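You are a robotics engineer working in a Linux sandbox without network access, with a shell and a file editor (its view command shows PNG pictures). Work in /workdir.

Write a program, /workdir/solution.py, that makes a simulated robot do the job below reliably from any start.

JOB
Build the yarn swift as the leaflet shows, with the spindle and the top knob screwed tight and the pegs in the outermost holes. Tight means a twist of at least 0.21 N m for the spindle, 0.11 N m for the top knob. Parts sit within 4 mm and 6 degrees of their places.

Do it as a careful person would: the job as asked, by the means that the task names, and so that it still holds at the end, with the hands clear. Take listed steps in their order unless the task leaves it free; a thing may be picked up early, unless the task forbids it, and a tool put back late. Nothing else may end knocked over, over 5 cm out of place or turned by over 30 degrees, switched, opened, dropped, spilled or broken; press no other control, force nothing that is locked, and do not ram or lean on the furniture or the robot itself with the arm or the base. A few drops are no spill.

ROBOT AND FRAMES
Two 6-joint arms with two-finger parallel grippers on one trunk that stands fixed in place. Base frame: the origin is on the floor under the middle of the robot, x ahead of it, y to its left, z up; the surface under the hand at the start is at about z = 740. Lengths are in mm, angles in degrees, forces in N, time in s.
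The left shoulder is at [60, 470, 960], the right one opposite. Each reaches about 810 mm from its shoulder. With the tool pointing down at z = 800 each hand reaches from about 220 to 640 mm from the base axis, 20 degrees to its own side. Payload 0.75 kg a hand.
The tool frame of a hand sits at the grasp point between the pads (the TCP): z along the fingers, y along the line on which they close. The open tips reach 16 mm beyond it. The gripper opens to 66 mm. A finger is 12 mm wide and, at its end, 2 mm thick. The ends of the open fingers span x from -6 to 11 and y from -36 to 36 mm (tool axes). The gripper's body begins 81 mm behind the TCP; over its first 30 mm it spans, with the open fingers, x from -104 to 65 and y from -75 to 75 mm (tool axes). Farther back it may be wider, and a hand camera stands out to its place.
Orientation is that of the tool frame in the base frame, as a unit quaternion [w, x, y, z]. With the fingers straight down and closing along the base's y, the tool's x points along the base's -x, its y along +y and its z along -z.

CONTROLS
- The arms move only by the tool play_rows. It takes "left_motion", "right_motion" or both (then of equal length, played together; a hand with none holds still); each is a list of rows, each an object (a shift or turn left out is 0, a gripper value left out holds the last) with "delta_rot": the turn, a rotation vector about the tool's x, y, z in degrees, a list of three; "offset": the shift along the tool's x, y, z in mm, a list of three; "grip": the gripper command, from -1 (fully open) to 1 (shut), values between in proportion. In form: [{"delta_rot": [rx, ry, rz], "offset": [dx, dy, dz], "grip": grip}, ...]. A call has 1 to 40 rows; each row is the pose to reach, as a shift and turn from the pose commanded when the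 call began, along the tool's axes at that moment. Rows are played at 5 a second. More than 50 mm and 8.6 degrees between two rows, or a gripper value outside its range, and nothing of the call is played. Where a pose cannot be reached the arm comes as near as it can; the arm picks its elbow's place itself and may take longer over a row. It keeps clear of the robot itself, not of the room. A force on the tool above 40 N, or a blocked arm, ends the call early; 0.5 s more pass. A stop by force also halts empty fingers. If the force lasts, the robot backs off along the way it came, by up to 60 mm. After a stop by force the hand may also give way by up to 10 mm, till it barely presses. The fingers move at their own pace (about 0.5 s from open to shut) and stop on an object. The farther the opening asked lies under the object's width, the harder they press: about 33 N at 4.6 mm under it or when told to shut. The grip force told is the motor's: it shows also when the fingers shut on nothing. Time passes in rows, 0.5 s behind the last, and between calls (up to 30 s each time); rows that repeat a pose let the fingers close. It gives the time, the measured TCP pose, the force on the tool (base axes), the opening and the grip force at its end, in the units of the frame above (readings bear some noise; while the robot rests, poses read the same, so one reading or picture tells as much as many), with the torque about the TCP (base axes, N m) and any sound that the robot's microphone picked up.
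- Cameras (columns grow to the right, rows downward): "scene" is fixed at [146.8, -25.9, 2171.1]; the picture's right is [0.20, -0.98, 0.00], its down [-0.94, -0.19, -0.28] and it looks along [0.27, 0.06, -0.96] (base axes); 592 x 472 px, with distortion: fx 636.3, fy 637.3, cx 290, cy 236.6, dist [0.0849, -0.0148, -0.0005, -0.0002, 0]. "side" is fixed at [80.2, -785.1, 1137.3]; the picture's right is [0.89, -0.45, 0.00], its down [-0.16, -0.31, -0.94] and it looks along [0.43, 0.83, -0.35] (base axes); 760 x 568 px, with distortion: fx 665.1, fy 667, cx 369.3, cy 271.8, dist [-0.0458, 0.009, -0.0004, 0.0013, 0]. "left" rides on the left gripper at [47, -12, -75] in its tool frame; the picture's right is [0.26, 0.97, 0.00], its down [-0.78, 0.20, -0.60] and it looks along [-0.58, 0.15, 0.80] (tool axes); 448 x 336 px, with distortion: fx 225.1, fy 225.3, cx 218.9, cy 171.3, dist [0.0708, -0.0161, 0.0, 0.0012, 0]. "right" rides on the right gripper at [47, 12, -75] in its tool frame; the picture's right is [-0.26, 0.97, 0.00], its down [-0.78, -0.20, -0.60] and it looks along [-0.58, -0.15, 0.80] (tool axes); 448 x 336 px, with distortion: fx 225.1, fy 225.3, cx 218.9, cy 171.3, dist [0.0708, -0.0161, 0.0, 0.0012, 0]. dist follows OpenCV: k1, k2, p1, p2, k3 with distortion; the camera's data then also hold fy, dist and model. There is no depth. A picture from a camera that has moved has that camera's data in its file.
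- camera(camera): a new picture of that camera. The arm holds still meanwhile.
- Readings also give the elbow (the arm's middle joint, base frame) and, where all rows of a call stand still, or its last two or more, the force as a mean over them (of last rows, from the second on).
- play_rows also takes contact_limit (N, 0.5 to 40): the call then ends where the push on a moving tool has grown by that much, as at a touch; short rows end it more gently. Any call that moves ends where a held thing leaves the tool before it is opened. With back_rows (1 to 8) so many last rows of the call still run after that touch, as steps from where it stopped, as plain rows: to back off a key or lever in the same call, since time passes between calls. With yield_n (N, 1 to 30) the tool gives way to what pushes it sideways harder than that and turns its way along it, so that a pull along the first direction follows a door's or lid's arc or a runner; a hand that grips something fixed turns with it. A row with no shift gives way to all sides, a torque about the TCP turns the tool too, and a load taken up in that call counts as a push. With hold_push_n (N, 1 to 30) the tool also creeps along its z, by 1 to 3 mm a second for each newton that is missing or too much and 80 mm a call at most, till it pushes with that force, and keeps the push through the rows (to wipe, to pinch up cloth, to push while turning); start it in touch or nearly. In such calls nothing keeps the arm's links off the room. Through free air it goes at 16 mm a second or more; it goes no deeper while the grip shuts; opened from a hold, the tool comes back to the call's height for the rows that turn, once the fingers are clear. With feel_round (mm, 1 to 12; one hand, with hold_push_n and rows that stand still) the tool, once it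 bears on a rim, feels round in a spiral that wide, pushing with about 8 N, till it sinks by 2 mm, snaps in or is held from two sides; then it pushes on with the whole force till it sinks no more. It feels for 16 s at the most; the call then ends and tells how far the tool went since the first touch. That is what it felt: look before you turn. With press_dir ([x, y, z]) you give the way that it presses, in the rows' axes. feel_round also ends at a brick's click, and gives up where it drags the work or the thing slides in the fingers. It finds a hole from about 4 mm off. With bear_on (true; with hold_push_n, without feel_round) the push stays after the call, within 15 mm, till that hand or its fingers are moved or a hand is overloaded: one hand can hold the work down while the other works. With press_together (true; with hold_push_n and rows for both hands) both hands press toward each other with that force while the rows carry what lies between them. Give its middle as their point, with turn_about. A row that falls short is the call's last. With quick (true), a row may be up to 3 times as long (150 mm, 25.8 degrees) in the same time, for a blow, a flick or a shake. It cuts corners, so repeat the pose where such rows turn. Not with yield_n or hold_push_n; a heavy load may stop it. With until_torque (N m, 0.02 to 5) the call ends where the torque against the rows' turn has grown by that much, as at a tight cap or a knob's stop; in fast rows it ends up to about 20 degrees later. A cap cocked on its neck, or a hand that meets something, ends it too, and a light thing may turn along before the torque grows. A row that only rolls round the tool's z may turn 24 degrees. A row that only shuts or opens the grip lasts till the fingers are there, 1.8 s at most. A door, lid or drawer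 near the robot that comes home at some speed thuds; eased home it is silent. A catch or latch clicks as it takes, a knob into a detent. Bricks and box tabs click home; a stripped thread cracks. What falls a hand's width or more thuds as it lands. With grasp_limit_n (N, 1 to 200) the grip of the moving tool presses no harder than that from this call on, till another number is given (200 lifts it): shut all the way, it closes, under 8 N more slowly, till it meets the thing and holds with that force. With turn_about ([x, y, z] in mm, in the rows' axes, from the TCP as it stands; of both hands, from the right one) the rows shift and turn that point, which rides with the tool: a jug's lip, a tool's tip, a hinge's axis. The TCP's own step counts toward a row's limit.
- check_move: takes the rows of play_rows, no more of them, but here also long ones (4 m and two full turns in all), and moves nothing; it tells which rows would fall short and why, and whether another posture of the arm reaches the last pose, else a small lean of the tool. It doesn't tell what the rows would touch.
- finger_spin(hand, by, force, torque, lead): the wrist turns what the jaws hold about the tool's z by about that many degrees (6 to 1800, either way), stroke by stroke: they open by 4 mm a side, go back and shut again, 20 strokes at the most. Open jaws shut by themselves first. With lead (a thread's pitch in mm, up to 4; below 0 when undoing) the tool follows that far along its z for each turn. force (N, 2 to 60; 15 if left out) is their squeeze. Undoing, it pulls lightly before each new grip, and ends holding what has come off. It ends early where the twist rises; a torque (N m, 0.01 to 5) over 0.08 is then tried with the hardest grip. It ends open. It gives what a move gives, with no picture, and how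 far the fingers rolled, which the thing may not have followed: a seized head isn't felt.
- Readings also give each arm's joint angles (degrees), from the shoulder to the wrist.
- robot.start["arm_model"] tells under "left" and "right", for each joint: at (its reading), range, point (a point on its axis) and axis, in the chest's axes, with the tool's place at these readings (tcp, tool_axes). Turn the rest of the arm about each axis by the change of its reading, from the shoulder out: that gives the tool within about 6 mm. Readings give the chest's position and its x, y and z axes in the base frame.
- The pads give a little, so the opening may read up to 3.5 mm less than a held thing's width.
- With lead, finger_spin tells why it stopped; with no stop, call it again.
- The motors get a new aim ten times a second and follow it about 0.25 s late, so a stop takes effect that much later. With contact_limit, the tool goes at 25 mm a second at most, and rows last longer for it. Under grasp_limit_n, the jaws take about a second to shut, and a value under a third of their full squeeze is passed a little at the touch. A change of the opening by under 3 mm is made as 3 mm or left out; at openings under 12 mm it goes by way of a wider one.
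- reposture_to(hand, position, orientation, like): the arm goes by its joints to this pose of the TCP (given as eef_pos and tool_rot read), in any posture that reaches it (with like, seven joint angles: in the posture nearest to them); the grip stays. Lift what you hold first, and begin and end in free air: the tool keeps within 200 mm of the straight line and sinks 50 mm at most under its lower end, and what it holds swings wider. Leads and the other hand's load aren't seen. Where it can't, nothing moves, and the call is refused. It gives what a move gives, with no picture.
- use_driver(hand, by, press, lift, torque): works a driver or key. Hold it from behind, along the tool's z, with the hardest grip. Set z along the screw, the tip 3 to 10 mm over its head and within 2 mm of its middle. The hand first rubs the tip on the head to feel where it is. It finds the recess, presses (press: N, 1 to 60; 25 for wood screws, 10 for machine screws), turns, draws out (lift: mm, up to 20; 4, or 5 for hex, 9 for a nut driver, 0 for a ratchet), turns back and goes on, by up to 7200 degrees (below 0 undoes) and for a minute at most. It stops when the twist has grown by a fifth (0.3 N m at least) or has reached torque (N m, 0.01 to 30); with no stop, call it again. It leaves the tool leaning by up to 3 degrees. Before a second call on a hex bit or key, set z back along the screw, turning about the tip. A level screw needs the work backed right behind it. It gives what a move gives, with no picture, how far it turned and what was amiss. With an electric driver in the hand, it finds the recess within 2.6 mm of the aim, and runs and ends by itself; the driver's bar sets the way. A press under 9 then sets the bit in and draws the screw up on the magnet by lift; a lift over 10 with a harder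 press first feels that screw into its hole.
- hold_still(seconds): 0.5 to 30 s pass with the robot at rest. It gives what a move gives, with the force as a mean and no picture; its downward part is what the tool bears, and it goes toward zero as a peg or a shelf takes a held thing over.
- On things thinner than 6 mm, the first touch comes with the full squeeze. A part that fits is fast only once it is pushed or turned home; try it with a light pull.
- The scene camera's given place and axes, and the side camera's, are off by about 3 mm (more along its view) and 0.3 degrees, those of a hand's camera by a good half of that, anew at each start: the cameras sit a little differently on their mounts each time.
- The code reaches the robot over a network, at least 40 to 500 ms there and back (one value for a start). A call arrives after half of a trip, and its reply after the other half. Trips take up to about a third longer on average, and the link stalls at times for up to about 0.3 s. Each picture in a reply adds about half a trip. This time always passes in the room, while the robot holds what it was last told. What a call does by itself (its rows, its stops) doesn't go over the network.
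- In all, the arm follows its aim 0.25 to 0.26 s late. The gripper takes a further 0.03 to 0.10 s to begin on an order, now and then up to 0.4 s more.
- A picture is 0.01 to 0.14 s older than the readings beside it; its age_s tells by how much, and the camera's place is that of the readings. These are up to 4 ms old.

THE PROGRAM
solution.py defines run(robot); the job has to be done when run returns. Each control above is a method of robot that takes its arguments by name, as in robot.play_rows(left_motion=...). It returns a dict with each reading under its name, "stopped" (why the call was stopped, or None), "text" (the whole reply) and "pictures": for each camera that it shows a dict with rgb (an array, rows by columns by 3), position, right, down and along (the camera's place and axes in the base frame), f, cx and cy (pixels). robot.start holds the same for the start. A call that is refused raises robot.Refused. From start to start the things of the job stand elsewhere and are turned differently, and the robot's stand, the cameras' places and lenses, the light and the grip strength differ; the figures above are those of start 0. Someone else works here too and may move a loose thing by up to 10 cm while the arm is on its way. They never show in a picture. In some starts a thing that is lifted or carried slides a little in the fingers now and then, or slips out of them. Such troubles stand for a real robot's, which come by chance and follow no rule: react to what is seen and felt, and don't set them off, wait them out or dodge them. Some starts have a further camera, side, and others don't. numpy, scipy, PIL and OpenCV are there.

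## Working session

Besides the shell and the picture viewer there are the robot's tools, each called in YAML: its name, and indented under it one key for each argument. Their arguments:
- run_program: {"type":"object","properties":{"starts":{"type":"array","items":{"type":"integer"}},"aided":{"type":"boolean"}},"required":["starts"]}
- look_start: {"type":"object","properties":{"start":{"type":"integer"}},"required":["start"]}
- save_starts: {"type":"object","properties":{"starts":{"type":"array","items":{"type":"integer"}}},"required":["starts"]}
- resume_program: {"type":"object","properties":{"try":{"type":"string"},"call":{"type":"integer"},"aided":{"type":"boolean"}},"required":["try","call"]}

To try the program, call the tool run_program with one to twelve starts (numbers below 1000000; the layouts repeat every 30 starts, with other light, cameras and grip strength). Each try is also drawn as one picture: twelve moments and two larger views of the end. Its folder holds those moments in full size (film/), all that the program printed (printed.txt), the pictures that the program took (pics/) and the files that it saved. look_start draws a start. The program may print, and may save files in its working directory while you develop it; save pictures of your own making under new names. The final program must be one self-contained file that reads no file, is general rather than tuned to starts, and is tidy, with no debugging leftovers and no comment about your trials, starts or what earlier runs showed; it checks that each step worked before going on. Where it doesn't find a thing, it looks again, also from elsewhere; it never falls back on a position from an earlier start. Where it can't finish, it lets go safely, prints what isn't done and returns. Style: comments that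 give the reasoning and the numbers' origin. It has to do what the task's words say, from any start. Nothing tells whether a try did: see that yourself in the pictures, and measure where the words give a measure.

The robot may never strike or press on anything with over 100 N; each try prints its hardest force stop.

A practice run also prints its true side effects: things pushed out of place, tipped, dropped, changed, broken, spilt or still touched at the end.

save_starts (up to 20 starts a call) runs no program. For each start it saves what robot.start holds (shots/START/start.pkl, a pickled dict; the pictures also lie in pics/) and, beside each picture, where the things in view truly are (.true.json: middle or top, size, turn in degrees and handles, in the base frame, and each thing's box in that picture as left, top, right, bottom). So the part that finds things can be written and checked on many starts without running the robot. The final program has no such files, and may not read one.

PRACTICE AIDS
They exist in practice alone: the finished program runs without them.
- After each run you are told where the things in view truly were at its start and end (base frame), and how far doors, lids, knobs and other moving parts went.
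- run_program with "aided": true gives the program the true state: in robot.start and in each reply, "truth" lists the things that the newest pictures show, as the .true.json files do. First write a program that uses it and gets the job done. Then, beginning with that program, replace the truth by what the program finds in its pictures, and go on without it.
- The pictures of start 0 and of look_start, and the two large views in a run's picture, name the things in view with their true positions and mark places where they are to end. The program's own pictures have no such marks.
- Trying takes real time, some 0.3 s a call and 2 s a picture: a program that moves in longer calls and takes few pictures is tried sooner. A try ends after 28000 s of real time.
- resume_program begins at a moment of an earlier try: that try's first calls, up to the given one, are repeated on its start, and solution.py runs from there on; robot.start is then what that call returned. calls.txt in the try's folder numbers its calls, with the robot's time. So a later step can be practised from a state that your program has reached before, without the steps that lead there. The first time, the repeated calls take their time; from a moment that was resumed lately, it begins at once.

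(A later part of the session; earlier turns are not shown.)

View /workdir/v/a.png

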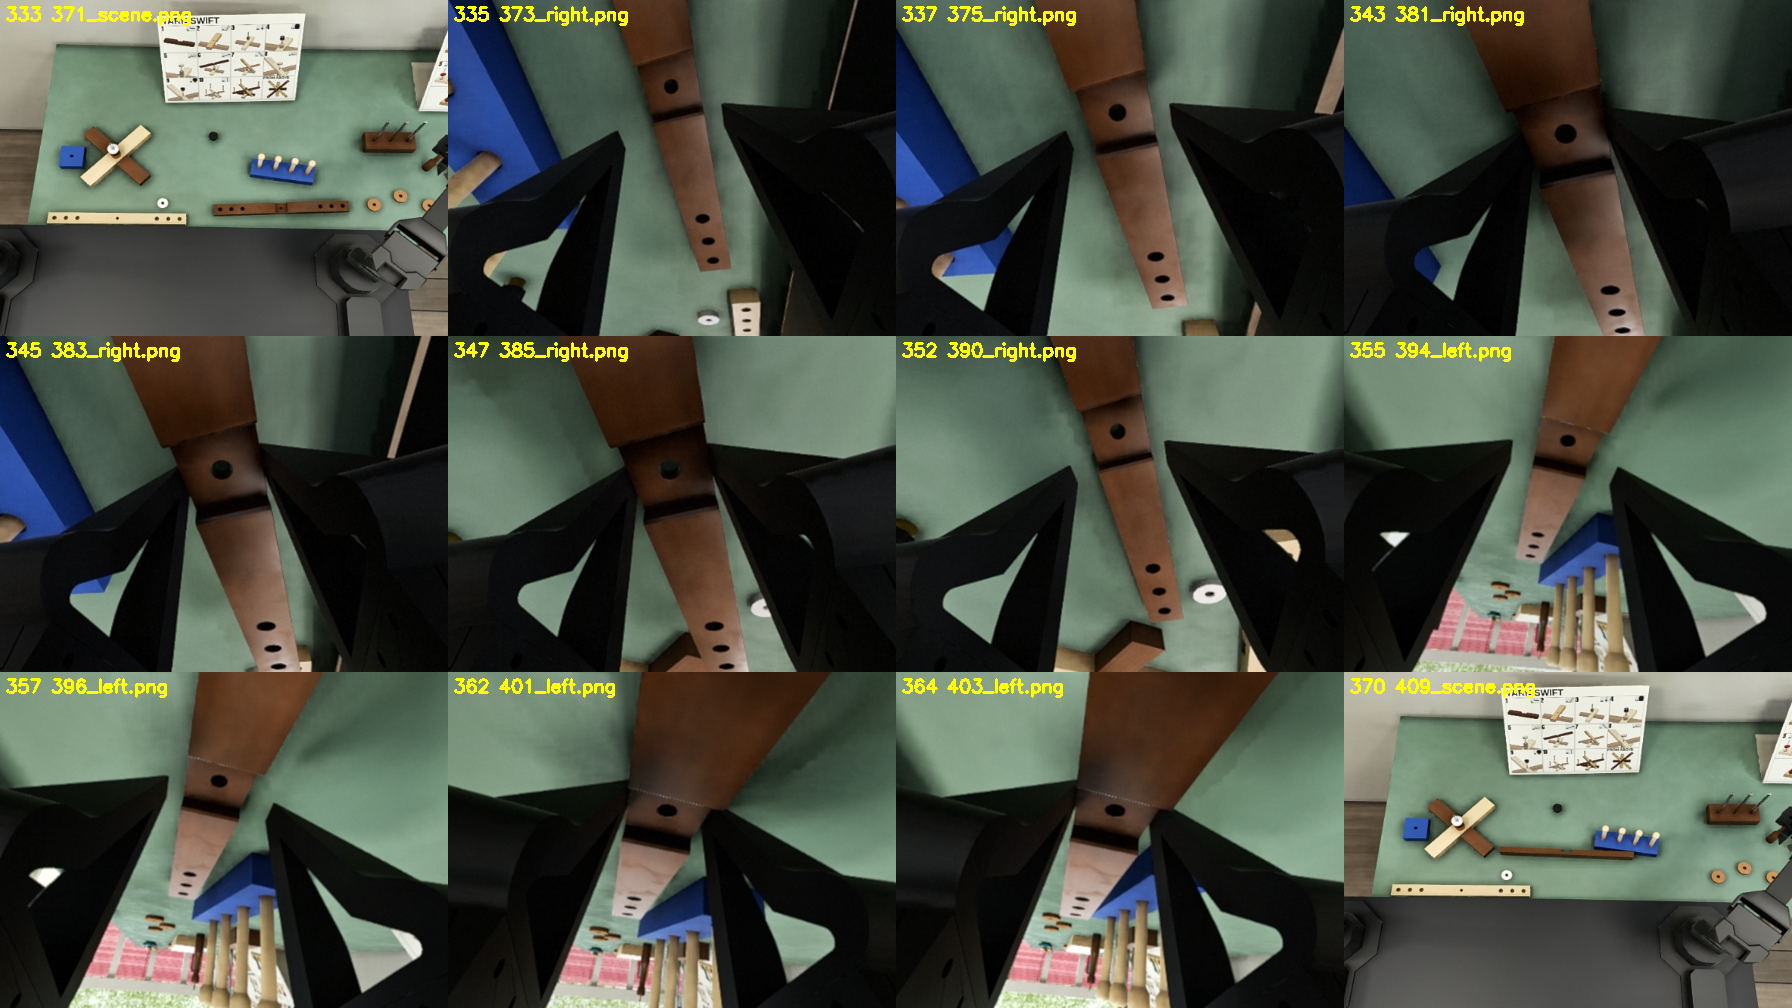

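```bash
cd /workdir; sed -n 1,172p src/g_grips.py; sed -n 120,172p src/a_geometry.py
```

```text
# ---------------------------------------------------------------- choosing grips

# Where each kind is gripped, the best way first: the point (x, z) on which the pads centre, the width there
# and the height of the underside there. Held off its middle, a bar pivots in the jaws under a push of 5 N;
# but the foot bar has to be, or the fingers would meet the base bar before the notches do.
BITES = {"base bar": [(0, 7, 44, 0), (-38, 13, 44, 0)], "foot bar": [(-38, 13, 44, 0), (-48, 13, 44, 0)],
         "dark arm": [(0, 5.5, 34, 0), (-30, 10, 34, 0), (-42, 10, 34, 0)],
         "light arm": [(0, 14, 34, 8.5), (-33, 10, 34, 0), (-43, 10, 34, 0)],
         "spindle": [(0, 30, 29.5, 0), (0, 56, 7.7, 0)], "spacer": [(0, 11, 26, 0)], "washer": [(0, 4.5, 32, 0)],
         "knob": [(0, 18, 29.5, 0)], "peg": [(0, 109, 19, 0), (0, 60, 12, 0)]}
PAD_X, TIP_Z, TIP_HALF = 3.3, 16.0, 5.0        # the pad's middle line, the tip and half its width, tool axes
LEANS = (0, 12, -12, 24, -24, 34, -34, 45, -45, 52, -52)
MOST_LEAN = 57
GAZE = np.array([-0.59, 0, 0.8])       # the way that a hand camera looks, tool axes
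BITE = np.array([PAD_X, 0, 8])         # about where a held part pivots
ROLL = 16                              # with more, the upper finger would miss a bar's edge
RELAY = 2.5                            # what a change of grip on the table costs; a 40 degree lean costs 1
FLOOR_CELL = 5.0

# The tool's pose in the part's frame, the part's width, the opening on the way in, and the grip's own cost.
# A rough grip serves only from one place on the table to another.
Grip = collections.namedtuple("Grip", "tool width opening cost rough")


def backed(T, distance):
    return T @ pose([0, 0, -distance])


def lean(T):
    return 180 - tilt(T)


@functools.lru_cache(None)
def grips(kind):
    """The grips on a part. A round part may stand or lie, so it has them at every pitch.

    Far out or beside the robot's deck the jaws can't close level: a bar then has grips that are rolled
    about its length, and a lying round part shallow ones, with which the lower tip clears the table.
    """
    height = max(solid.corners[:, 2].max() for solid in SHAPES[kind])
    radius = np.inf if kind in BARS else max(solid.corners[:, 0].max() for solid in SHAPES[kind])
    pitches = LEANS if kind in BARS else sorted({wrap(a + turn) for a in LEANS for turn in (0, 90, 180, 270)})
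    pitches = [*pitches, 19] if kind == "peg" else pitches
    part, result = Bodies([(solid, STILL) for solid in SHAPES[kind]]), []
    for (x, z, width, under), pitch in itertools.product(BITES[kind], pitches):
        sin, cos = abs(math.sin(math.radians(pitch))), abs(math.cos(math.radians(pitch)))
        by_shank = kind == "peg" and width < 19
        if by_shank and sin < 0.9:             # that is only for a lying peg whose head is hard to get at
            continue
        # The tips pass the bite by up to 9 mm, but stay 2 mm off any face that the part may rest on.
        faces = [(z - under if abs(pitch) < 90 else height - z, cos, sin), (radius, sin, cos)]
        depth = min([9] + [(far - 2 - TIP_HALF * across) / along for far, along, across in faces if along > 0.5])
        # At these pitches the hand camera does not show a held peg's tip.
        blind = kind == "peg" and (pitch > 19 or -36 < pitch < -15)
        ways = [(0, depth, 13, blind + 0.8 * ((x, z) != BITES[kind][0][:2]))]
        if x and abs(pitch) < 40:
            drop = (width / 2 + 7) * math.sin(math.radians(ROLL)) - 1
            ways += [(roll, min(depth, (z - 2 - TIP_HALF * sin) / cos) - drop / cos, 10, 1.2) for roll in (ROLL, -ROLL)]
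        elif kind in ("spindle", "peg") and sin > 0.7:
            ways += [(0, 3, 10, blind + 0.8)]
        # On the thin washer, a leaning tip's lowest corner has to come up to the washer's middle.
        ahead = TIP_HALF * math.sin(math.radians(pitch)) * (kind == "washer")
        for roll, depth, spare, cost in ways:
            # The knob is turned as it is held, so it goes on the wrist's axis rather than the pad's middle.
            T = (pose([x + ahead, 0, z], rot([roll, 0, 0])) @ tool_pose([0, 0, 0], 0, pitch)
                 @ pose([0 if kind == "knob" and pitch == 0 else -PAD_X, 0, depth - TIP_Z]))
            hand = [(s, T @ pose([0, side * width / 2, 0])) for side in FINGERS for s in FINGERS[side]]
            if (depth + abs(ahead) > -0.5 and Bodies([(solid, T) for solid in HAND_BODY]).gap(part, 5) >= 5
                    and (width > 10 or Bodies(hand).gap(Bodies([(SHAPES[kind][1], STILL)]), 2) >= 2)):
                rough = bool(roll or by_shank or (x and kind in ("dark arm", "light arm")))
                result.append(Grip(T, width, width + spare, cost, rough))
    return result


def alike(thing, at):
    """Poses in which a part looks as it does at `at`; in the first two, the jaws of its grips close level."""
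    if thing.kind in BARS:
        turns = (0, 180)
    elif abs(at[2, 2]) > 0.7:
        turns = sorted(range(0, 360, 15), key=lambda turn: turn % 180)
    else:
        turns = [heading(at[2]) + roll + half for roll in (0, 12, -12, 24, -24, 36, -36) for half in (0, 180)]
    return [at @ spin(turn) for turn in turns]


def matched(thing, at, model):
    """The pose, of those in which a part looks as it does at `at`, that is turned most like `model`."""
    M = at[:3, :3].T @ model[:3, :3]
    turn = heading([M[0, 0] + M[1, 1], M[1, 0] - M[0, 1]])
    return at @ spin(180 * round(turn / 180) if thing.kind in BARS else turn)


class Stance:
    """A part at one pose, and what it costs each hand to hold it there in each grip.

    The hand has to be able to `rise` from it; a `fine` stance, on the swift, asks for a better grip.
    """

    def __init__(self, cell, thing, at, rise=40, fine=False, most_lean=MOST_LEAN, besides=()):
        self.cell, self.thing, self.at, self.rise = cell, thing, at, rise
        self.copies, self.rated = alike(thing, at), {}
        self.care, self.back = (3, 45) if fine else (1, 60)
        self.obstacles = Bodies(cell.standing([thing]) + list(besides))
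        # The least lean gives a lower bound of the cost, which spares most of the work.
        tools = {i: min((T @ grip.tool for T in self.copies[:2]), key=lean) for i, grip in enumerate(grips(thing.kind))
                 if not (fine and grip.rough)}
        self.bounds = {(arm, i): self.slant(T) + grips(thing.kind)[i].cost / 2
                       for i, T in tools.items() for arm in cell.arms if lean(T) < most_lean}

    def slant(self, T):
        """The cost of a tool's lean; it is more where the hand camera then looks flat along the table."""
        gaze = math.degrees(math.acos(-T[2, :3] @ GAZE))
        return self.care * ((lean(T) / 40) ** 2 + (max(0, gaze - 62) / 25) ** 2)

    def grip(self, key):
        return grips(self.thing.kind)[key[1]]

    def hold(self, key):
        """The cost of a hand and grip (infinite if it won't do), and the part's pose as it is then turned."""
        if key not in self.rated:
            arm, grip = key[0], self.grip(key)
            solved = [(arm.solve(T @ grip.tool), T) for T in self.copies if lean(T @ grip.tool) < MOST_LEAN]
            solved = [((abs(q[3]) + abs(q[5])) / 400 + self.slant(T @ grip.tool) + grip.cost / 2, T)
                      for q, T in solved if q is not None]
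            best = (np.inf, None)
            for cost, T in sorted(solved, key=first):
                if cost < best[0]:
                    best = min(best, (cost + self.strain(arm, T @ grip.tool, grip.opening), T), key=first)
            # What has gone wrong once is less readily tried the same way again.
            self.rated[key] = (best[0] + 0.2 * self.cell.tried[self.thing, arm, id(grip)], best[1])
        return self.rated[key]

    def strain(self, arm, T, opening):
        """More near the joints' limits and near other things, at T and on the ways in and out."""
        aims = T, raised(T, self.rise), backed(T, self.back)
        joints = [arm.solve(aim) for aim in aims]
        if any(q is None for q in joints):
            return np.inf
        joints = joints - arm.state[:6]
        spare, room = np.minimum(joints - JOINT_LOW, JOINT_HIGH - joints).min(), 12
        if spare < -0.8 or Bodies(arm.hand_items(T, opening)).low[:, 2].min() < TABLE_Z + 0.5:
            return np.inf
        if spare < 10 and any(arm.reach(aim, -2) is None for aim in aims):      # here the arm's small errors count
            return np.inf
        for q, aim in zip(joints, aims):
            room = self.cell.room(arm, q, opening, [], self.obstacles, room, False, aim)
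            if room < 1:
                return np.inf
        # A nearly stretched arm follows small moves badly.
        stretch = self.care * max(0, 1 - (joints[0, 2] - JOINT_LOW[2]) / 30) ** 2
        return stretch + 1.5 * max(0, 1 - spare / 15) ** 2 + 3 * (spare < 0) + 2 * (1 - room / 12) ** 2

    def link(self, other, limit=np.inf):
        """The cheapest hand and grip that take the part from here to another stance: its cost and key."""
        best = (limit, None)
        for bound, key in sorted(((b + other.bounds[k], k) for k, b in self.bounds.items() if k in other.bounds), key=first):
            if bound < best[0] and self.hold(key)[0] + other.bounds[key] < best[0]:
                best = min(best, (self.hold(key)[0] + other.hold(key)[0], key), key=first)
        return best if best[1] else (np.inf, None)

    def ease(self):
        """The cost of the best hold here."""
        return self.link(self)[0] / 2

    def effort(self, other, limit=np.inf):
        """The cost of getting the part to another stance, directly or by setting it down once on the way."""
        direct = self.link(other, limit)[0]
        # A peg would have to be laid down, and could roll away.
        if min(direct, limit) < RELAY or (self.thing.kind == "peg" and self.thing.parent):
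            return direct
        return min(direct, RELAY + self.ease() + other.ease())

    return Solid(list(itertools.product(xs, ys, zs)), material, traced)


def lathe(profile, material, x=0, traced=True):
    """A turned body about z, from (diameter, height) pairs."""
    angles = np.arange(24) * np.pi / 12
    return Solid([(x + d / 2 * math.cos(a), d / 2 * math.sin(a), z) for d, z in profile for a in angles],
                 material, traced)


def cylinder(diameter, z0, z1, material, x=0, traced=True):
    return lathe([(diameter, z0), (diameter, z1)], material, x, traced)


def hole(diameter, z, x=0):
    return cylinder(diameter, z - 0.02, z + 0.02, HOLE, x)


def lap_bar(length, width, height, material, notch_up, peg_holes=()):
    """A bar with a half-lap notch, 1.6 mm wider than the bar, and a 9 mm hole in its middle."""
    ys, notch = (-width / 2, width / 2), width / 2 + 0.8
    zs = (0, height / 2) if notch_up else (height / 2, height)
    return ([box((-length / 2, -notch), ys, (0, height), material),
             box((notch, length / 2), ys, (0, height), material),
             box((-notch, notch), ys, zs, material), hole(9, zs[1])]
            + [hole(12.5, height, side * x) for x in peg_holes for side in (-1, 1)])


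# The kit, measured in close hand-camera pictures. A part's origin is the middle of its underside.
PEG_HOLES = (115, 148, 181)
BLOCK_PEGS = (-72, -24, 24, 72)      # where the pegs stand along their block, 8 mm above the table
SHAPES = {
    "base bar": lap_bar(250, 44, 24, DARK, True),
    "foot bar": lap_bar(250, 44, 24, LIGHT, False),
    "dark arm": lap_bar(400, 34, 18, DARK, True, PEG_HOLES),
    "light arm": lap_bar(400, 34, 18, LIGHT, False, PEG_HOLES),
    "spindle": [lathe([(5.5, 0), (7.7, 3), (7.7, 18.6)], STEEL), cylinder(29.8, 18.6, 40.6, BRASS),
                lathe([(7.7, 40.6), (7.7, 103), (5, 106)], STEEL)],
    "spacer": [cylinder(26, 0, 20, BLACK), hole(10, 20)],
    "washer": [cylinder(32, 0, 8, WHITE), hole(10, 8)],
    "knob": [cylinder(16, 0, 12, BRASS), cylinder(29.2, 12, 24, BLACK)],
    "peg": [cylinder(12, 0, 96, LIGHT), lathe([(12, 96), (19, 103.5), (19, 115), (14, 118)], LIGHT)],
    "peg block": [box((-95, 95), (-28, 28), (0, 30), BLUE)] + [hole(13.5, 30, x) for x in BLOCK_PEGS],
    "spindle block": [box((-35, 35), (-35, 35), (0, 28), BLUE), hole(10, 28)],
}
SHAPES["knob"][1].ripple = SHAPES["spindle"][1].ripple = 0.5       # their grips are fluted
BARS = ("base bar", "foot bar", "dark arm", "light arm")
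TABLE_Z = 740.0
ROD_TOP = 111                        # of the screwed-in spindle, over the table
# The section (x, z) of a leaflet on its stand, with 12 mm to spare; it leans back from its lower edge.
LEAFLET = ((-12, 0), (205, 0), (205, 277), (182, 277))
```

```bash
cd /workdir; sed -n 39,347p src/h_hands.py
```

```text
    def sight(self, arm, thing, least=0.4):
        """Measure a resting part from where the hand is; at `least` that share of its outline has to show."""
        guesses = []
        if thing.parent:
            thing.root.doubt([2, 2, 0, 0, 0, 1])
            if thing.kind == "peg":
                guesses = self.leanings(thing)
                for way in np.eye(6)[3:5] if thing.touched else ():
                    thing.loosen(2 * way, apply(thing.state, UP * 11))
        else:
            thing.lay(thing.pose, 5)
            # From far, a peg's ends look alike, and of the spindle little shows but its grip.
            turns = {"peg": [180], "spindle": [180, *range(12, 360, 12)]}.get(thing.kind, [])
            middle = apply(thing.pose, [0, 0, 29.6]) if thing.kind == "spindle" else thing.centre
            guesses = [{thing: nudge(thing.pose, np.r_[0, 0, 0, UP * turn], middle)} for turn in turns]
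        view, before = self.view(arm.side), thing.centre
        if self.explain(view, [[thing]], guesses, 16, 0.75) >= least:
            LOG("sight", thing.kind, thing.centre - before)
            return
        if thing.parent is self.part["peg block"] and thing.parent.support < 0.5:
            self.lose(thing.parent)
        elif not thing.seated:
            self.lose(thing)
            if self.find_near(view, thing, 25):        # it may have rolled or toppled
                return
            thing.missed_at.append(before)
        raise Trouble("the %s is not as it was" % thing.kind)

    def tell_apart(self):
        """From far the spacer and the knob are both black discs: see which of them fits one in a close picture."""
        spacer, knob = self.part["spacer"], self.part["knob"]
        stance = min((Stance(self, thing, thing.pose) for thing in (spacer, knob)), key=Stance.ease)
        key = stance.link(stance)[1]
        if not key:
            raise Trouble("no hand reaches the spacer or the knob")
        self.park(self.other(key[0]))
        self.travel(key[0], backed(stance.hold(key)[1] @ stance.grip(key).tool, 50), FULL_OPENING)
        view, saved = self.view(key[0].side), self.belief.save()
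        far = (knob if stance.thing is spacer else spacer).pose
        # The spacer's smooth rim and its bore are the stricter test: on the knob, under half of them fit.
        for here, there in ((spacer, knob), (knob, spacer)):
            here.lay(stance.at, 5)
            there.lay(far, 5)
            if self.explain(view, [[here]], search=16) > 0.62:
                return
            self.belief.restore(saved)
        self.tried[stance.thing, key[0], id(stance.grip(key))] += 3
        raise Trouble("the spacer and the knob are not told apart")

    def set_jaws(self, arm, opening):
        self.expect_free(self.call("play_rows", **{arm.side + "_motion": [{"grip": grip_for(opening)}]}))

    def between_jaws(self, arm):
        """Whether the opening fits the grip: the pads give by up to 3.5 mm, and a bar held aslant is wider."""
        return -4.5 < arm.opening - arm.grip.width < (7 if arm.grip.rough else 2)

    def shut_on(self, arm, thing, grip):
        arm.grip = grip
        self.set_jaws(arm, 0)
        LOG("shut", thing.kind, arm.opening, grip.width)
        if not self.between_jaws(arm):
            raise Trouble("the %s is not between the jaws" % thing.kind)

    def clasp(self, arm, thing, grip):
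        """Shut the jaws on a part, which centres it and, unless it jams aslant, squares it with the pads."""
        self.shut_on(arm, thing, grip)
        held = inverse(arm.pose) @ thing.pose
        if not grip.rough or arm.opening < grip.width + 1:
            across = held[:3, 1] if thing.kind in BARS else unit(np.cross(held[:3, 2], np.cross([0, 1, 0], held[:3, 2])))
            held = nudge(held, np.r_[0, 0, 0, np.degrees(np.cross(across, [0, np.sign(across[1]), 0]))], BITE)
            held[1, 3] = 0
        arm.origin = thing.parent, thing.state
        arm.tool.attach(arm, arm.pose, np.zeros(6))
        thing.attach(arm.tool, arm.pose @ held, np.array([0.5, 0.5, 0.5, 1, 0.5, 1]) * (1 + 3 * grip.rough))
        arm.held, thing.seated = thing, False
        arm.lag_cov[1:3, 0, 0] += 0.3 ** 2
        # One picture tells no depth; but while the part still rests, its height is known and the rest follows.
        _, along, pivot = self.slips(arm)
        thing.loosen(1.5 * along, BITE)
        thing.loosen(pivot * min(1, PIVOT.get(thing.kind, 1)), BITE)
        self.explain(self.view(arm.side), [[thing]])
        LOG("clasp", apply(thing.state, thing.mid) - apply(held, thing.mid), rotvec(thing.state[:3, :3] @ held[:3, :3].T))

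    def slips(self, arm):
        """The motions that the pads leave a held part, in the tool's axes: down, across that, and pivoting."""
        x, _, z = unit(-arm.pose[2, :3] * [1, 0, 1])
        return np.array([[x, 0, z, 0, 0, 0], [z, 0, -x, 0, 0, 0], [0, 0, 0, 0, 1, 0]])

    def check_load(self, arm, *groups, guesses=(), search=0):
        """Measure the held part and what it is to meet. Its weight may slide it down and pivot a long one."""
        thing = arm.held
        if not self.between_jaws(arm):
            raise Trouble("the %s has left the jaws" % thing.kind)
        down, along, pivot = self.slips(arm)
        thing.doubt([0.2] * 6)
        thing.loosen(2 * down, BITE)
        thing.loosen(pivot * PIVOT.get(thing.kind, 1.5), BITE)
        # Seen nearly end on, a peg looks much the same however it is pivoted, and a guess would win by chance.
        end_on = thing.kind == "peg" and abs(thing.state[:3, 2] @ GAZE) > 0.92
        slides = [5 * down, 10 * down, -5 * down] + [angle * pivot for angle in (7, -7, 14, -14, 22, -22) if not end_on]
        slides += [mm * along for mm in (5, -5, 10, -10)]
        slides = [{thing: nudge(thing.state, slide, BITE)} for slide in slides]
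        before = thing.state  # DEV
        if not self.explain(self.view(arm.side), [*groups, [thing]], [*guesses, *slides], search):
            raise Trouble("the %s or its place is not seen as expected" % thing.kind)
        LOG("in hand", apply(thing.state, thing.mid) - apply(before, thing.mid), rotvec(thing.state[:3, :3] @ before[:3, :3].T))

    def as_planned(self, thing, planned):
        """A part's pose as it is now known, turned like the one that a move was planned for."""
        at = matched(thing, thing.pose, planned)
        if apart(at, planned)[0] > 25 or apart(at, planned)[1] > 15:
            raise Trouble("the %s lies otherwise than was planned for" % thing.kind)
        return at

    def reach_for(self, arm, thing, turned, grip):
        """Bring the open jaws round a part, looking twice on the way in."""
        def aim():
            return self.as_planned(thing, turned) @ grip.tool

        self.tried[thing, arm, id(grip)] += not thing.seated
        self.park(self.other(arm))
        self.travel(arm, backed(aim(), 60), grip.opening)
        self.sight(arm, thing, 0.6)            # what was mistaken from far may still fit by half
        self.glide(arm, backed(aim(), 25))
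        self.sight(arm, thing)
        thing.touched = True
        self.glide(arm, aim(), 8, 1.0)

    def work_free(self, arm):
        """A bar that has swung in the jaws may have an end under the deck's edge: shift it till its way up is clear."""
        obstacles = Bodies(self.standing())

        def room(shift):
            q = arm.reach(pose(shift) @ arm.pose)
            way_up = [] if q is None else [arm.lifted(q, arm.place[2] + rise) for rise in (0, 25, 50, 75)]
            return min((self.room(arm, q, arm.opening, arm.load(), obstacles, 15, False) for q in way_up), default=-np.inf)

        now = room(np.zeros(3))
        if arm.held.kind in BARS and not arm.origin[0] and now < 1:
            steps = [bearing(angle) * mm + UP * 5 for mm in (12, 25, 40) for angle in range(0, 360, 45)]
            then, step = max(((room(step), step) for step in steps if room(step / 2) > now), key=first, default=(now, None))
            LOG("work free", now, then, step)
            if then > now + 3:
                self.glide(arm, pose(step) @ arm.pose, 6, free=False)

    def pick(self, stance, key):
        arm, thing, turned = key[0], stance.thing, stance.hold(key)[1]
        self.reach_for(arm, thing, turned, stance.grip(key))
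        thing.state = thing.state @ inverse(thing.pose) @ self.as_planned(thing, turned)
        self.clasp(arm, thing, stance.grip(key))
        self.work_free(arm)
        self.glide(arm, raised(arm.pose, stance.rise), 10)
        self.check_load(arm)
        self.work_free(arm)

    def carry(self, arm, T, height):
        """The tool's pose that has the held part `height` above T."""
        return raised(T, height) @ inverse(arm.held.state)

    def miss(self, arm, T):
        return (arm.pose @ arm.held.state)[:3, 3] - T[:3, 3]

    def release(self, arm, parent, T, sigma):
        thing = arm.held
        self.set_jaws(arm, arm.opening + 9)
        arm.held = None
        thing.attach(parent, T, sigma)
        self.withdraw(arm, backed(arm.pose, 45))

    def landing(self, arm, goal):
        """The tool's pose that has the held part at rest on the table.

        If the part has pivoted too far for the arm to make up for, the table is left to pivot it back.
        """
        tools = [between(self.carry(arm, goal, 0), goal @ arm.grip.tool, share) for share in (0, 0.5, 1)]
        return next((T for T in tools if all(arm.reach(raised(T, z), -2) is not None for z in (-3, 40))), tools[0])

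    def set_down(self, arm, goal, look=True):
        thing = arm.held
        self.travel(arm, raised(self.landing(arm, goal), 40))
        if look:
            with contextlib.suppress(Trouble):     # seen or not, it is safest on the table
                self.check_load(arm)
        tool = self.landing(arm, goal)
        self.glide(arm, raised(tool, 6), 10, 1.5)
        self.glide(arm, raised(tool, -2.5), 3, free=False)
        LOG("down", self.miss(arm, goal))
        self.release(arm, None, goal, [2, 2, 0.05, 0.02, 0.02, 1.5])
        self.sight(arm, thing)

    def turned_to_suit(self, arm, at, held):
        """The like of `at` to which the hand most easily brings its part, if that lies in it at `held`; or None."""
        stance = Stance(self, arm.held, at)
        tools = [(T @ inverse(held), T) for T in stance.copies]
        cost, T = min(((stance.slant(tool) + stance.strain(arm, tool, arm.opening + 9), T) for tool, T in tools), key=first)
        return T if cost < np.inf else None

    def put_back(self, arm):
        """Set the held part down on the table: where it came from or, if the hand no longer reaches there, elsewhere."""
        thing, (parent, state) = arm.held, arm.origin
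        spots = [at for _, at in itertools.islice(self.spots(thing, arm.place, ()), 100)]
        on_end = [pose([*apply(at, thing.mid)[:2], TABLE_Z]) for at in spots if thing.kind == "peg"]
        # A part that has pivoted too far is set down as it was gripped: the table pivots it back.
        for held, at in itertools.product((thing.state, inverse(arm.grip.tool)), [state] * (not parent) + spots + on_end):
            goal = self.turned_to_suit(arm, at, held)
            if goal is not None:
                thing.state = held
                return self.set_down(arm, goal, False)
        raise Trouble("there is nowhere to put the %s down" % thing.kind)

    def leave(self, arm):
        """The last resort: lower the held part where it is, till the table or something else bears it, and let go."""
        thing = arm.held
        drop = Bodies(thing.items(arm.pose @ inverse(arm.grip.tool))).low[:, 2].min() - TABLE_Z
        aims = (raised(arm.pose, -mm) for mm in np.arange(5, drop + 5, 5))
        path = list(itertools.takewhile(lambda q: q is not None, map(arm.reach, aims)))
        self.follow(arm, path or [arm.joints], free=False, contact_limit=15)
        self.lose(thing)
        self.release(arm, None, thing.pose, np.zeros(6))

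    def resting_stance(self, thing):
        """A part where it is. One that is on the swift has to be lifted off the spindle."""
        on_swift = thing.parent and thing.root is self.base
        return Stance(self, thing, thing.pose, max(40, on_swift and TABLE_Z + ROD_TOP + 15 - thing.place[2] or 0))

    def shift(self, start, stance):
        key = start.link(stance)[1]
        LOG("shift", start.thing.kind, key[0].side, lean(start.hold(key)[1] @ start.grip(key).tool), start.grip(key)[1:], stance.at[:3, 3])
        self.pick(start, key)
        self.set_down(key[0], stance.hold(key)[1])

    def drag_plan(self, bar):
        """The best way to slide a bar sideways to where it can be gripped: the hand, its pose on the bar, the bar's end."""
        here, top, options = Stance(self, bar, bar.pose), bar.solids[2].corners[:, 2].max(), []
        for distance in (20, -20, 30, -30, 45, -45):
            there = Stance(self, bar, bar.pose @ pose([0, distance, 0]))
            way = (between(bar.pose, there.at, share) for share in (0.5, 1, 1.1))
            room = min(Bodies(bar.items(T)).gap(here.obstacles, 20) for T in way)
            price = there.ease() + 1 - room / 20 if room > 5 else np.inf
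            for arm, yaw, pitch in itertools.product(self.arms, (90, -90), LEANS[:5]) if price < np.inf else ():
                # The tips' lowest edge goes on the middle hole, whose rim it hooks.
                tool = tool_pose([0, 0, top], yaw, pitch) @ pose([-PAD_X - TIP_HALF * np.sign(pitch), 0, -TIP_Z])
                cost = sum(here.slant(T @ tool) + here.strain(arm, T @ tool, 0) for T in (bar.pose, there.at))
                options.append((price + cost, arm, tool, distance))
        cost, *plan = min(options, key=first, default=(np.inf,))
        return plan if cost < np.inf else None

    def free_bar(self, bar):
        """If the jaws can't straddle a bar, as along the deck's edge, draw it out with the shut fingertips on its top."""
        plan = bar.kind in BARS and not bar.parent and self.resting_stance(bar).ease() == np.inf and self.drag_plan(bar)
        if plan:
            arm, tool, distance = plan
            LOG("drag", bar.kind, arm.side, lean(tool), distance)
            self.park(self.other(arm))
            self.set_jaws(arm, 0)
            planned = bar.pose
            self.travel(arm, raised(planned @ tool, 40))
            self.sight(arm, bar)
            at = self.as_planned(bar, planned)
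            self.glide(arm, raised(at @ tool, 3), 10, 1.5)
            self.glide(arm, at @ tool, 2, free=False)
            self.press(arm, 7)
            start, end = arm.place, at @ pose([0, distance, 0]) @ tool
            self.expect_free(self.follow(arm, [arm.pressing(q, 7) for q in self.line(arm, end, 4)], free=False))
            LOG("dragged", arm.place - start)
            bar.lay(pose((arm.place - start) * [1, 1, 0]) @ bar.pose, 5)
            self.press(arm, 0)
            self.withdraw(arm, raised(arm.pose, 40))
            self.sight(arm, bar)

    def loose(self):
        return [t for t in self.known() if not t.parent and not t.seated and t.kind in BITES]

    @contextlib.contextmanager
    def without(self, things):
        """Plan as if some known things were gone."""
        for thing in things:
            thing.known = False
        yield
        for thing in things:
            thing.known = True

    def make_room(self, thing, plan):
        """Move aside the first of one or two loose parts without which a plan for another works; false if none helps.

        The plan returns the solids whose place has to stay free, if it works.
        """
        others = sorted((t for t in self.loose() if t is not thing), key=lambda t: t.reach)
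        for gone in itertools.chain(itertools.combinations(others, 1), itertools.combinations(others, 2)):
            with self.without(gone):
                needed = plan()
            starts = [self.resting_stance(other) for other in gone if needed]
            asides = [self.relay(start, start, besides=needed) for start in starts]
            if asides and all(asides):
                self.shift(starts[0], asides[0])
                return True
        return False

    def unblock(self, thing):
        """Where no hand can get at a loose part, move its neighbours away, and draw a bar out."""
        def elbow_room():
            if self.resting_stance(thing).ease() < np.inf or (thing.kind in BARS and self.drag_plan(thing)):
                return [item for way in range(0, 360, 45) for item in thing.items(pose(50 * bearing(way)) @ thing.pose)]

        for _ in range(2):
            if thing.parent or elbow_room() or not self.make_room(thing, elbow_room):
                break
        self.free_bar(thing)
```

```bash
cd /workdir; sed -n 80,400p src/j_job.py; cat resume.sh dev_resume.py | head -70
```

```text
                stance = (late and self.relay(start, goal, 4 + start.ease(), sweep) or self.relay(start, goal)
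                          or self.relay(start, start))
                if stance:
                    self.shift(start, stance)
                elif in_the_way:
                    raise Trouble("there is no room to put the %s aside" % thing.kind)

    def goal(self, thing, at, entry):
        # The knob is given its first turn as it is held, so the hand has to stand straight over it.
        drop = LAST_DROP.get(thing.kind, 0)
        return Stance(self, thing, raised(at, drop), entry + 28 - drop, True, 1 if thing.kind == "knob" else MOST_LEAN)

    def replant(self, peg, holes):
        """Move a peg to the handiest of some holes off the swift, each given by its carrier, seat and depth."""
        start = self.resting_stance(peg)
        goals = [(self.goal(peg, carrier.pose @ seat, depth), carrier, depth) for carrier, seat, depth in holes]
        goal, carrier, depth = min(goals, key=lambda option: start.link(option[0])[0])
        arm = self.put_in(goal, carrier, depth)
        self.sight(arm, peg)

    def return_pegs(self):
        block = self.part["peg block"]
        for peg in self.pegs:
            if peg.parent and peg.root not in (block, self.base) and peg.known and block.known:
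                self.replant(peg, [(block, inverse(block.pose) @ hole, BLOCK_DEPTH) for hole in self.free_holes()])

    def uncover(self, thing):
        """Where the pegs keep both hands from a part, stand the nearest in a loose arm while the part is moved."""
        pegs = sorted((peg for peg in self.pegs if peg.parent is self.part["peg block"] and peg.known),
                      key=lambda peg: norm(peg.place - thing.centre))
        best = (np.inf, 0, None)
        for count in range(len(pegs) + 1):
            if RELAY * count < best[0]:
                with self.without(pegs[:count]):
                    start = self.resting_stance(thing)
                best = min(best, (RELAY * count + start.ease(), count, start), key=first)
        _, count, start = best
        if count:
            aside = self.relay(start, start, besides=[item for peg in pegs for item in peg.items()])
            arms = [bar for bar in (self.dark, self.part["light arm"]) if bar.known and bar is not thing]
            if aside and arms:
                for peg in pegs[:count]:
                    self.replant(peg, self.peg_holes(arms, PEG_HOLES[::2]))
                self.shift(self.resting_stance(thing), Stance(self, thing, aside.at))
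                self.return_pegs()

    def peg_holes(self, bars, distances):
        """The empty holes at some distances from the middle of some arms: each one's arm, seat and depth."""
        seats = [pose([side * x, 0, 18 - PEG_DEPTH]) for x in distances for side in (-1, 1)]
        return [(bar, seat, PEG_DEPTH) for bar in bars for seat in seats
                if all(norm(peg.state[:2, 3] - seat[:2, 3]) > 20 for peg in self.pegs
                       if peg.parent is bar and (peg.seated or not bar.seated))]

    def lay_base(self):
        site = self.choose_site()
        self.washers.sort(key=lambda washer: norm(washer.place - site[:3, 3]))     # the nearer one is used first
        self.clear(site, BASE_FLOOR, self.base)
        self.reserved = []
        self.set_down(*self.fetch(Stance(self, self.base, site)))
        self.base.seated = True

    def seats(self, thing):
        """The seats that a part may take: what each is on, its pose there and the height of the first touch."""
        if thing.kind == "peg":
            return self.peg_holes(self.upper_cross(), PEG_HOLES[-1:])
        carrier, height, entry = SEATS.get(thing.kind) or WASHER_SEATS[self.washers.index(thing)]
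        turns = range(0, 180, 15) if thing is self.dark else (90 * (thing.kind in BARS),)
        return [(self.part[carrier], raised(spin(turn), height), entry) for turn in turns]

    def best_seat(self, thing, limit):
        """The cost of the seat to which a part is most easily brought, its stance, carrier and entry."""
        start, best = self.resting_stance(thing), (limit, None, None, None)
        # A part that lies under one of the swift's arms can't be lifted.
        overhead = Bodies([item for bar in self.upper_cross() if bar is not thing for item in bar.items()])
        room = Bodies(thing.items(raised(thing.pose, 74))).gap(overhead, 25) if self.dark.seated and not thing.parent else 25
        for carrier, seat, entry in self.seats(thing) if room > 8 else []:
            goal = self.goal(thing, carrier.pose @ seat, entry)
            # Right over the base bar, the dark arm shows badly.
            price = 1 - room / 25 + (thing is self.dark and abs(seat[0, 0]) > 0.9)
            price += start.effort(goal, best[0] - price)
            if price < best[0] and not start.link(goal)[1] and not self.relay(start, goal, enough=np.inf):
                price += 4 * RELAY             # there is no spot for the change of grip till others make room
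            best = min(best, (price, goal, carrier, entry), key=first)
        return best

    def present(self, thing):
        """Turn the swift's arms if that makes a part easier to take up or to put in."""
        state, least, best = self.dark.state, np.inf, 0
        for angle in sorted(range(-135, 136, 15), key=abs):
            price = bool(angle) + abs(angle) / 300
            if price < least:
                self.dark.state = state @ spin(angle)
                cost, goal, _, _ = self.best_seat(thing, least - price)
                self.dark.state = state
                if goal and (not angle or self.swing_plan(angle)):
                    least, best = price + cost, angle
        LOG("present", thing.kind, least, best)
        if best:
            self.swing(best)

    def put_on(self, thing):
        if thing.root is self.base and self.recheck(thing):
            return
        if not self.dark.seated:
            self.clear(self.base.pose, SITE_FLOOR if thing.kind == "foot bar" else BASE_FLOOR, thing)
        self.reserved = [(solid, self.base.pose) for solid in SITE_FLOOR]
        if self.dark.seated:
            self.present(thing)
        self.unblock(thing)
        _, goal, carrier, entry = self.best_seat(thing, np.inf)
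        if not goal:
            raise Trouble("no hand can take the %s to its place" % thing.kind)
        if not self.sits(self.put_in(goal, carrier, entry), thing):
            raise Trouble("the %s does not sit in its place" % thing.kind)

    def to_do(self):
        """The leaflet's steps that are not yet done, in its order: each part, and whether it only needs screwing."""
        part = self.part
        order = [self.base, part["foot bar"], part["spindle"], part["spacer"], self.washers[0],
                 self.dark, part["light arm"], self.washers[1], part["knob"], *self.pegs]
        return [(t, t.seated) for t in order if not t.seated or (t.kind in THREADS and not t.tight)]

    def advance(self):
        """Look the table over and do the first step that is not done."""
        for arm in self.arms:
            if arm.held:
                self.let_go(arm)
        if not self.surveyed:
            self.survey()
            self.surveyed = True
        view = self.review()
        for peg in self.pegs:
            if peg.seated and self.hole_shows(view, peg):
                self.recheck(peg)
        for thing in self.things:
            if not thing.known and not thing.parent and (thing.kind in BITES or len(self.family(thing)) > 1):
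                self.seek(thing)
        if not self.sorted_out:
            self.tell_apart()
            self.sorted_out = True
        self.return_pegs()
        for thing in self.loose() if not self.dark.seated else ():     # later the swift's arms are in the way
            self.unblock(thing)
            self.uncover(thing)
        for thing, screwing in self.to_do()[:1]:
            SAVE(self, "%s_%d" % (thing.kind.replace(" ", "") + "_screw" * screwing, _DEV["calls"]))  # DEV
            if screwing:
                self.screw(thing, *THREADS[thing.kind])
            elif thing is self.base:
                self.lay_base()
            else:
                self.put_on(thing)

    def let_go(self, arm, anywhere=False):
        """Whatever the hand was at: put back what it holds, open it and draw it clear."""
        thing = arm.held
        if thing and not self.between_jaws(arm):
            # It may have fallen back to where it came from; if not, the next look will tell.
            arm.held, (parent, state) = None, arm.origin
            if parent and thing.kind == "peg":
                thing.attach(parent, parent.pose @ state, PEG_PLAY)
            else:
                self.lose(thing)
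        if arm.held and anywhere:
            self.leave(arm)
        elif arm.held:
            self.draw_off(arm)
            self.put_back(arm)
        elif not arm.parked:
            self.press(arm, 0)
            self.set_jaws(arm, min(FULL_OPENING, max(arm.opening + 8, 30)))
            if arm.place[2] < TABLE_Z + 220:
                self.withdraw(arm, backed(arm.pose, 50 if lean(arm.pose) > 10 else 90))

    def recover(self):
        for arm in self.arms:
            for anywhere in (False, False, False, True):
                try:
                    self.let_go(arm, anywhere)
                    break
                except MISHAPS:
                    LOG("RECOVER", _tb.format_exc(0).strip())
                    if not arm.held:
                        break

    def work(self):
        """Do the steps; one that goes wrong is begun again after a new look. Returns what stopped the work."""
        failures = collections.Counter()
        while True:
            step = tuple(self.to_do()[:1])     # with none left, there is a last look at the whole
            try:
                self.advance()
                if not step and not self.to_do():
                    return None
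            except MISHAPS as trouble:
                LOG("TROUBLE", step and step[0][0].kind, trouble, "" if isinstance(trouble, Trouble) else _tb.format_exc())
                self.recover()
                failures[step] += 1
                if failures[step] == 10:
                    return trouble


def run(robot):
    job = Job(robot)
    trouble = job.work()
    for arm in job.arms:
        with contextlib.suppress(*MISHAPS):
            job.park(arm)
    if trouble:
        steps = ["%s the %s" % ("tighten" if screwing else "fit", thing.kind) for thing, screwing in job.to_do()]
        print("Stopped because %s. Not done: %s." % (trouble, ", ".join(steps) or "the last check"))
    else:
        print("The swift is built.")
#!/bin/bash
# usage: resume.sh statefile [extra dev files]  -> builds a solution.py that goes on from that state
cat > /workdir/dev_resume.py <<EOF
def _run(robot):
    job = LOAD(robot, "/workdir/$1", Job)
    globals().get("EXPERIMENT", lambda j: print(j.work(), [(t.kind, s) for t, s in j.to_do()]))(job)
    for arm in job.arms:
        if not arm.held:
            job.park(arm)
EOF
shift
python3 /workdir/build.py dev_log.py dev_resume.py "$@"
class Hybrid:
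    def __init__(s, live):
        f, s.live, s.Refused, s.rec = open("/workdir/runs/036_start115/calls.pkl", "rb"), live, live.Refused, []
        for _ in range(291 + 1):
            s.rec.append(_pickle.load(f))

    def __getattr__(s, name):
        def f(**kw):
            if _DEV["calls"] >= 291:
                return getattr(s.live, name)(**kw)
            _DEV["calls"] += 1
            n, k, r = s.rec[_DEV["calls"]]
            assert n == name, (n, name, _DEV["calls"])
            return r
        return f


def _run(robot):
    job = LOAD(Hybrid(robot), "/workdir/runs/036_start115/state_darkarm_291.pkl", Job)
    try:
        for thing, screwing in job.to_do()[:1]:
            job.screw(thing, *THREADS[thing.kind]) if screwing else job.lay_base() if thing is job.base else job.put_on(thing)
    except Trouble as t:
        LOG("TROUBLE", t)
        job.recover()
    globals().get("EXPERIMENT", lambda j: print(j.work(), [(t.kind, s) for t, s in j.to_do()]))(job)
    for arm in job.arms:
        if not arm.held:
            job.park(arm)
```

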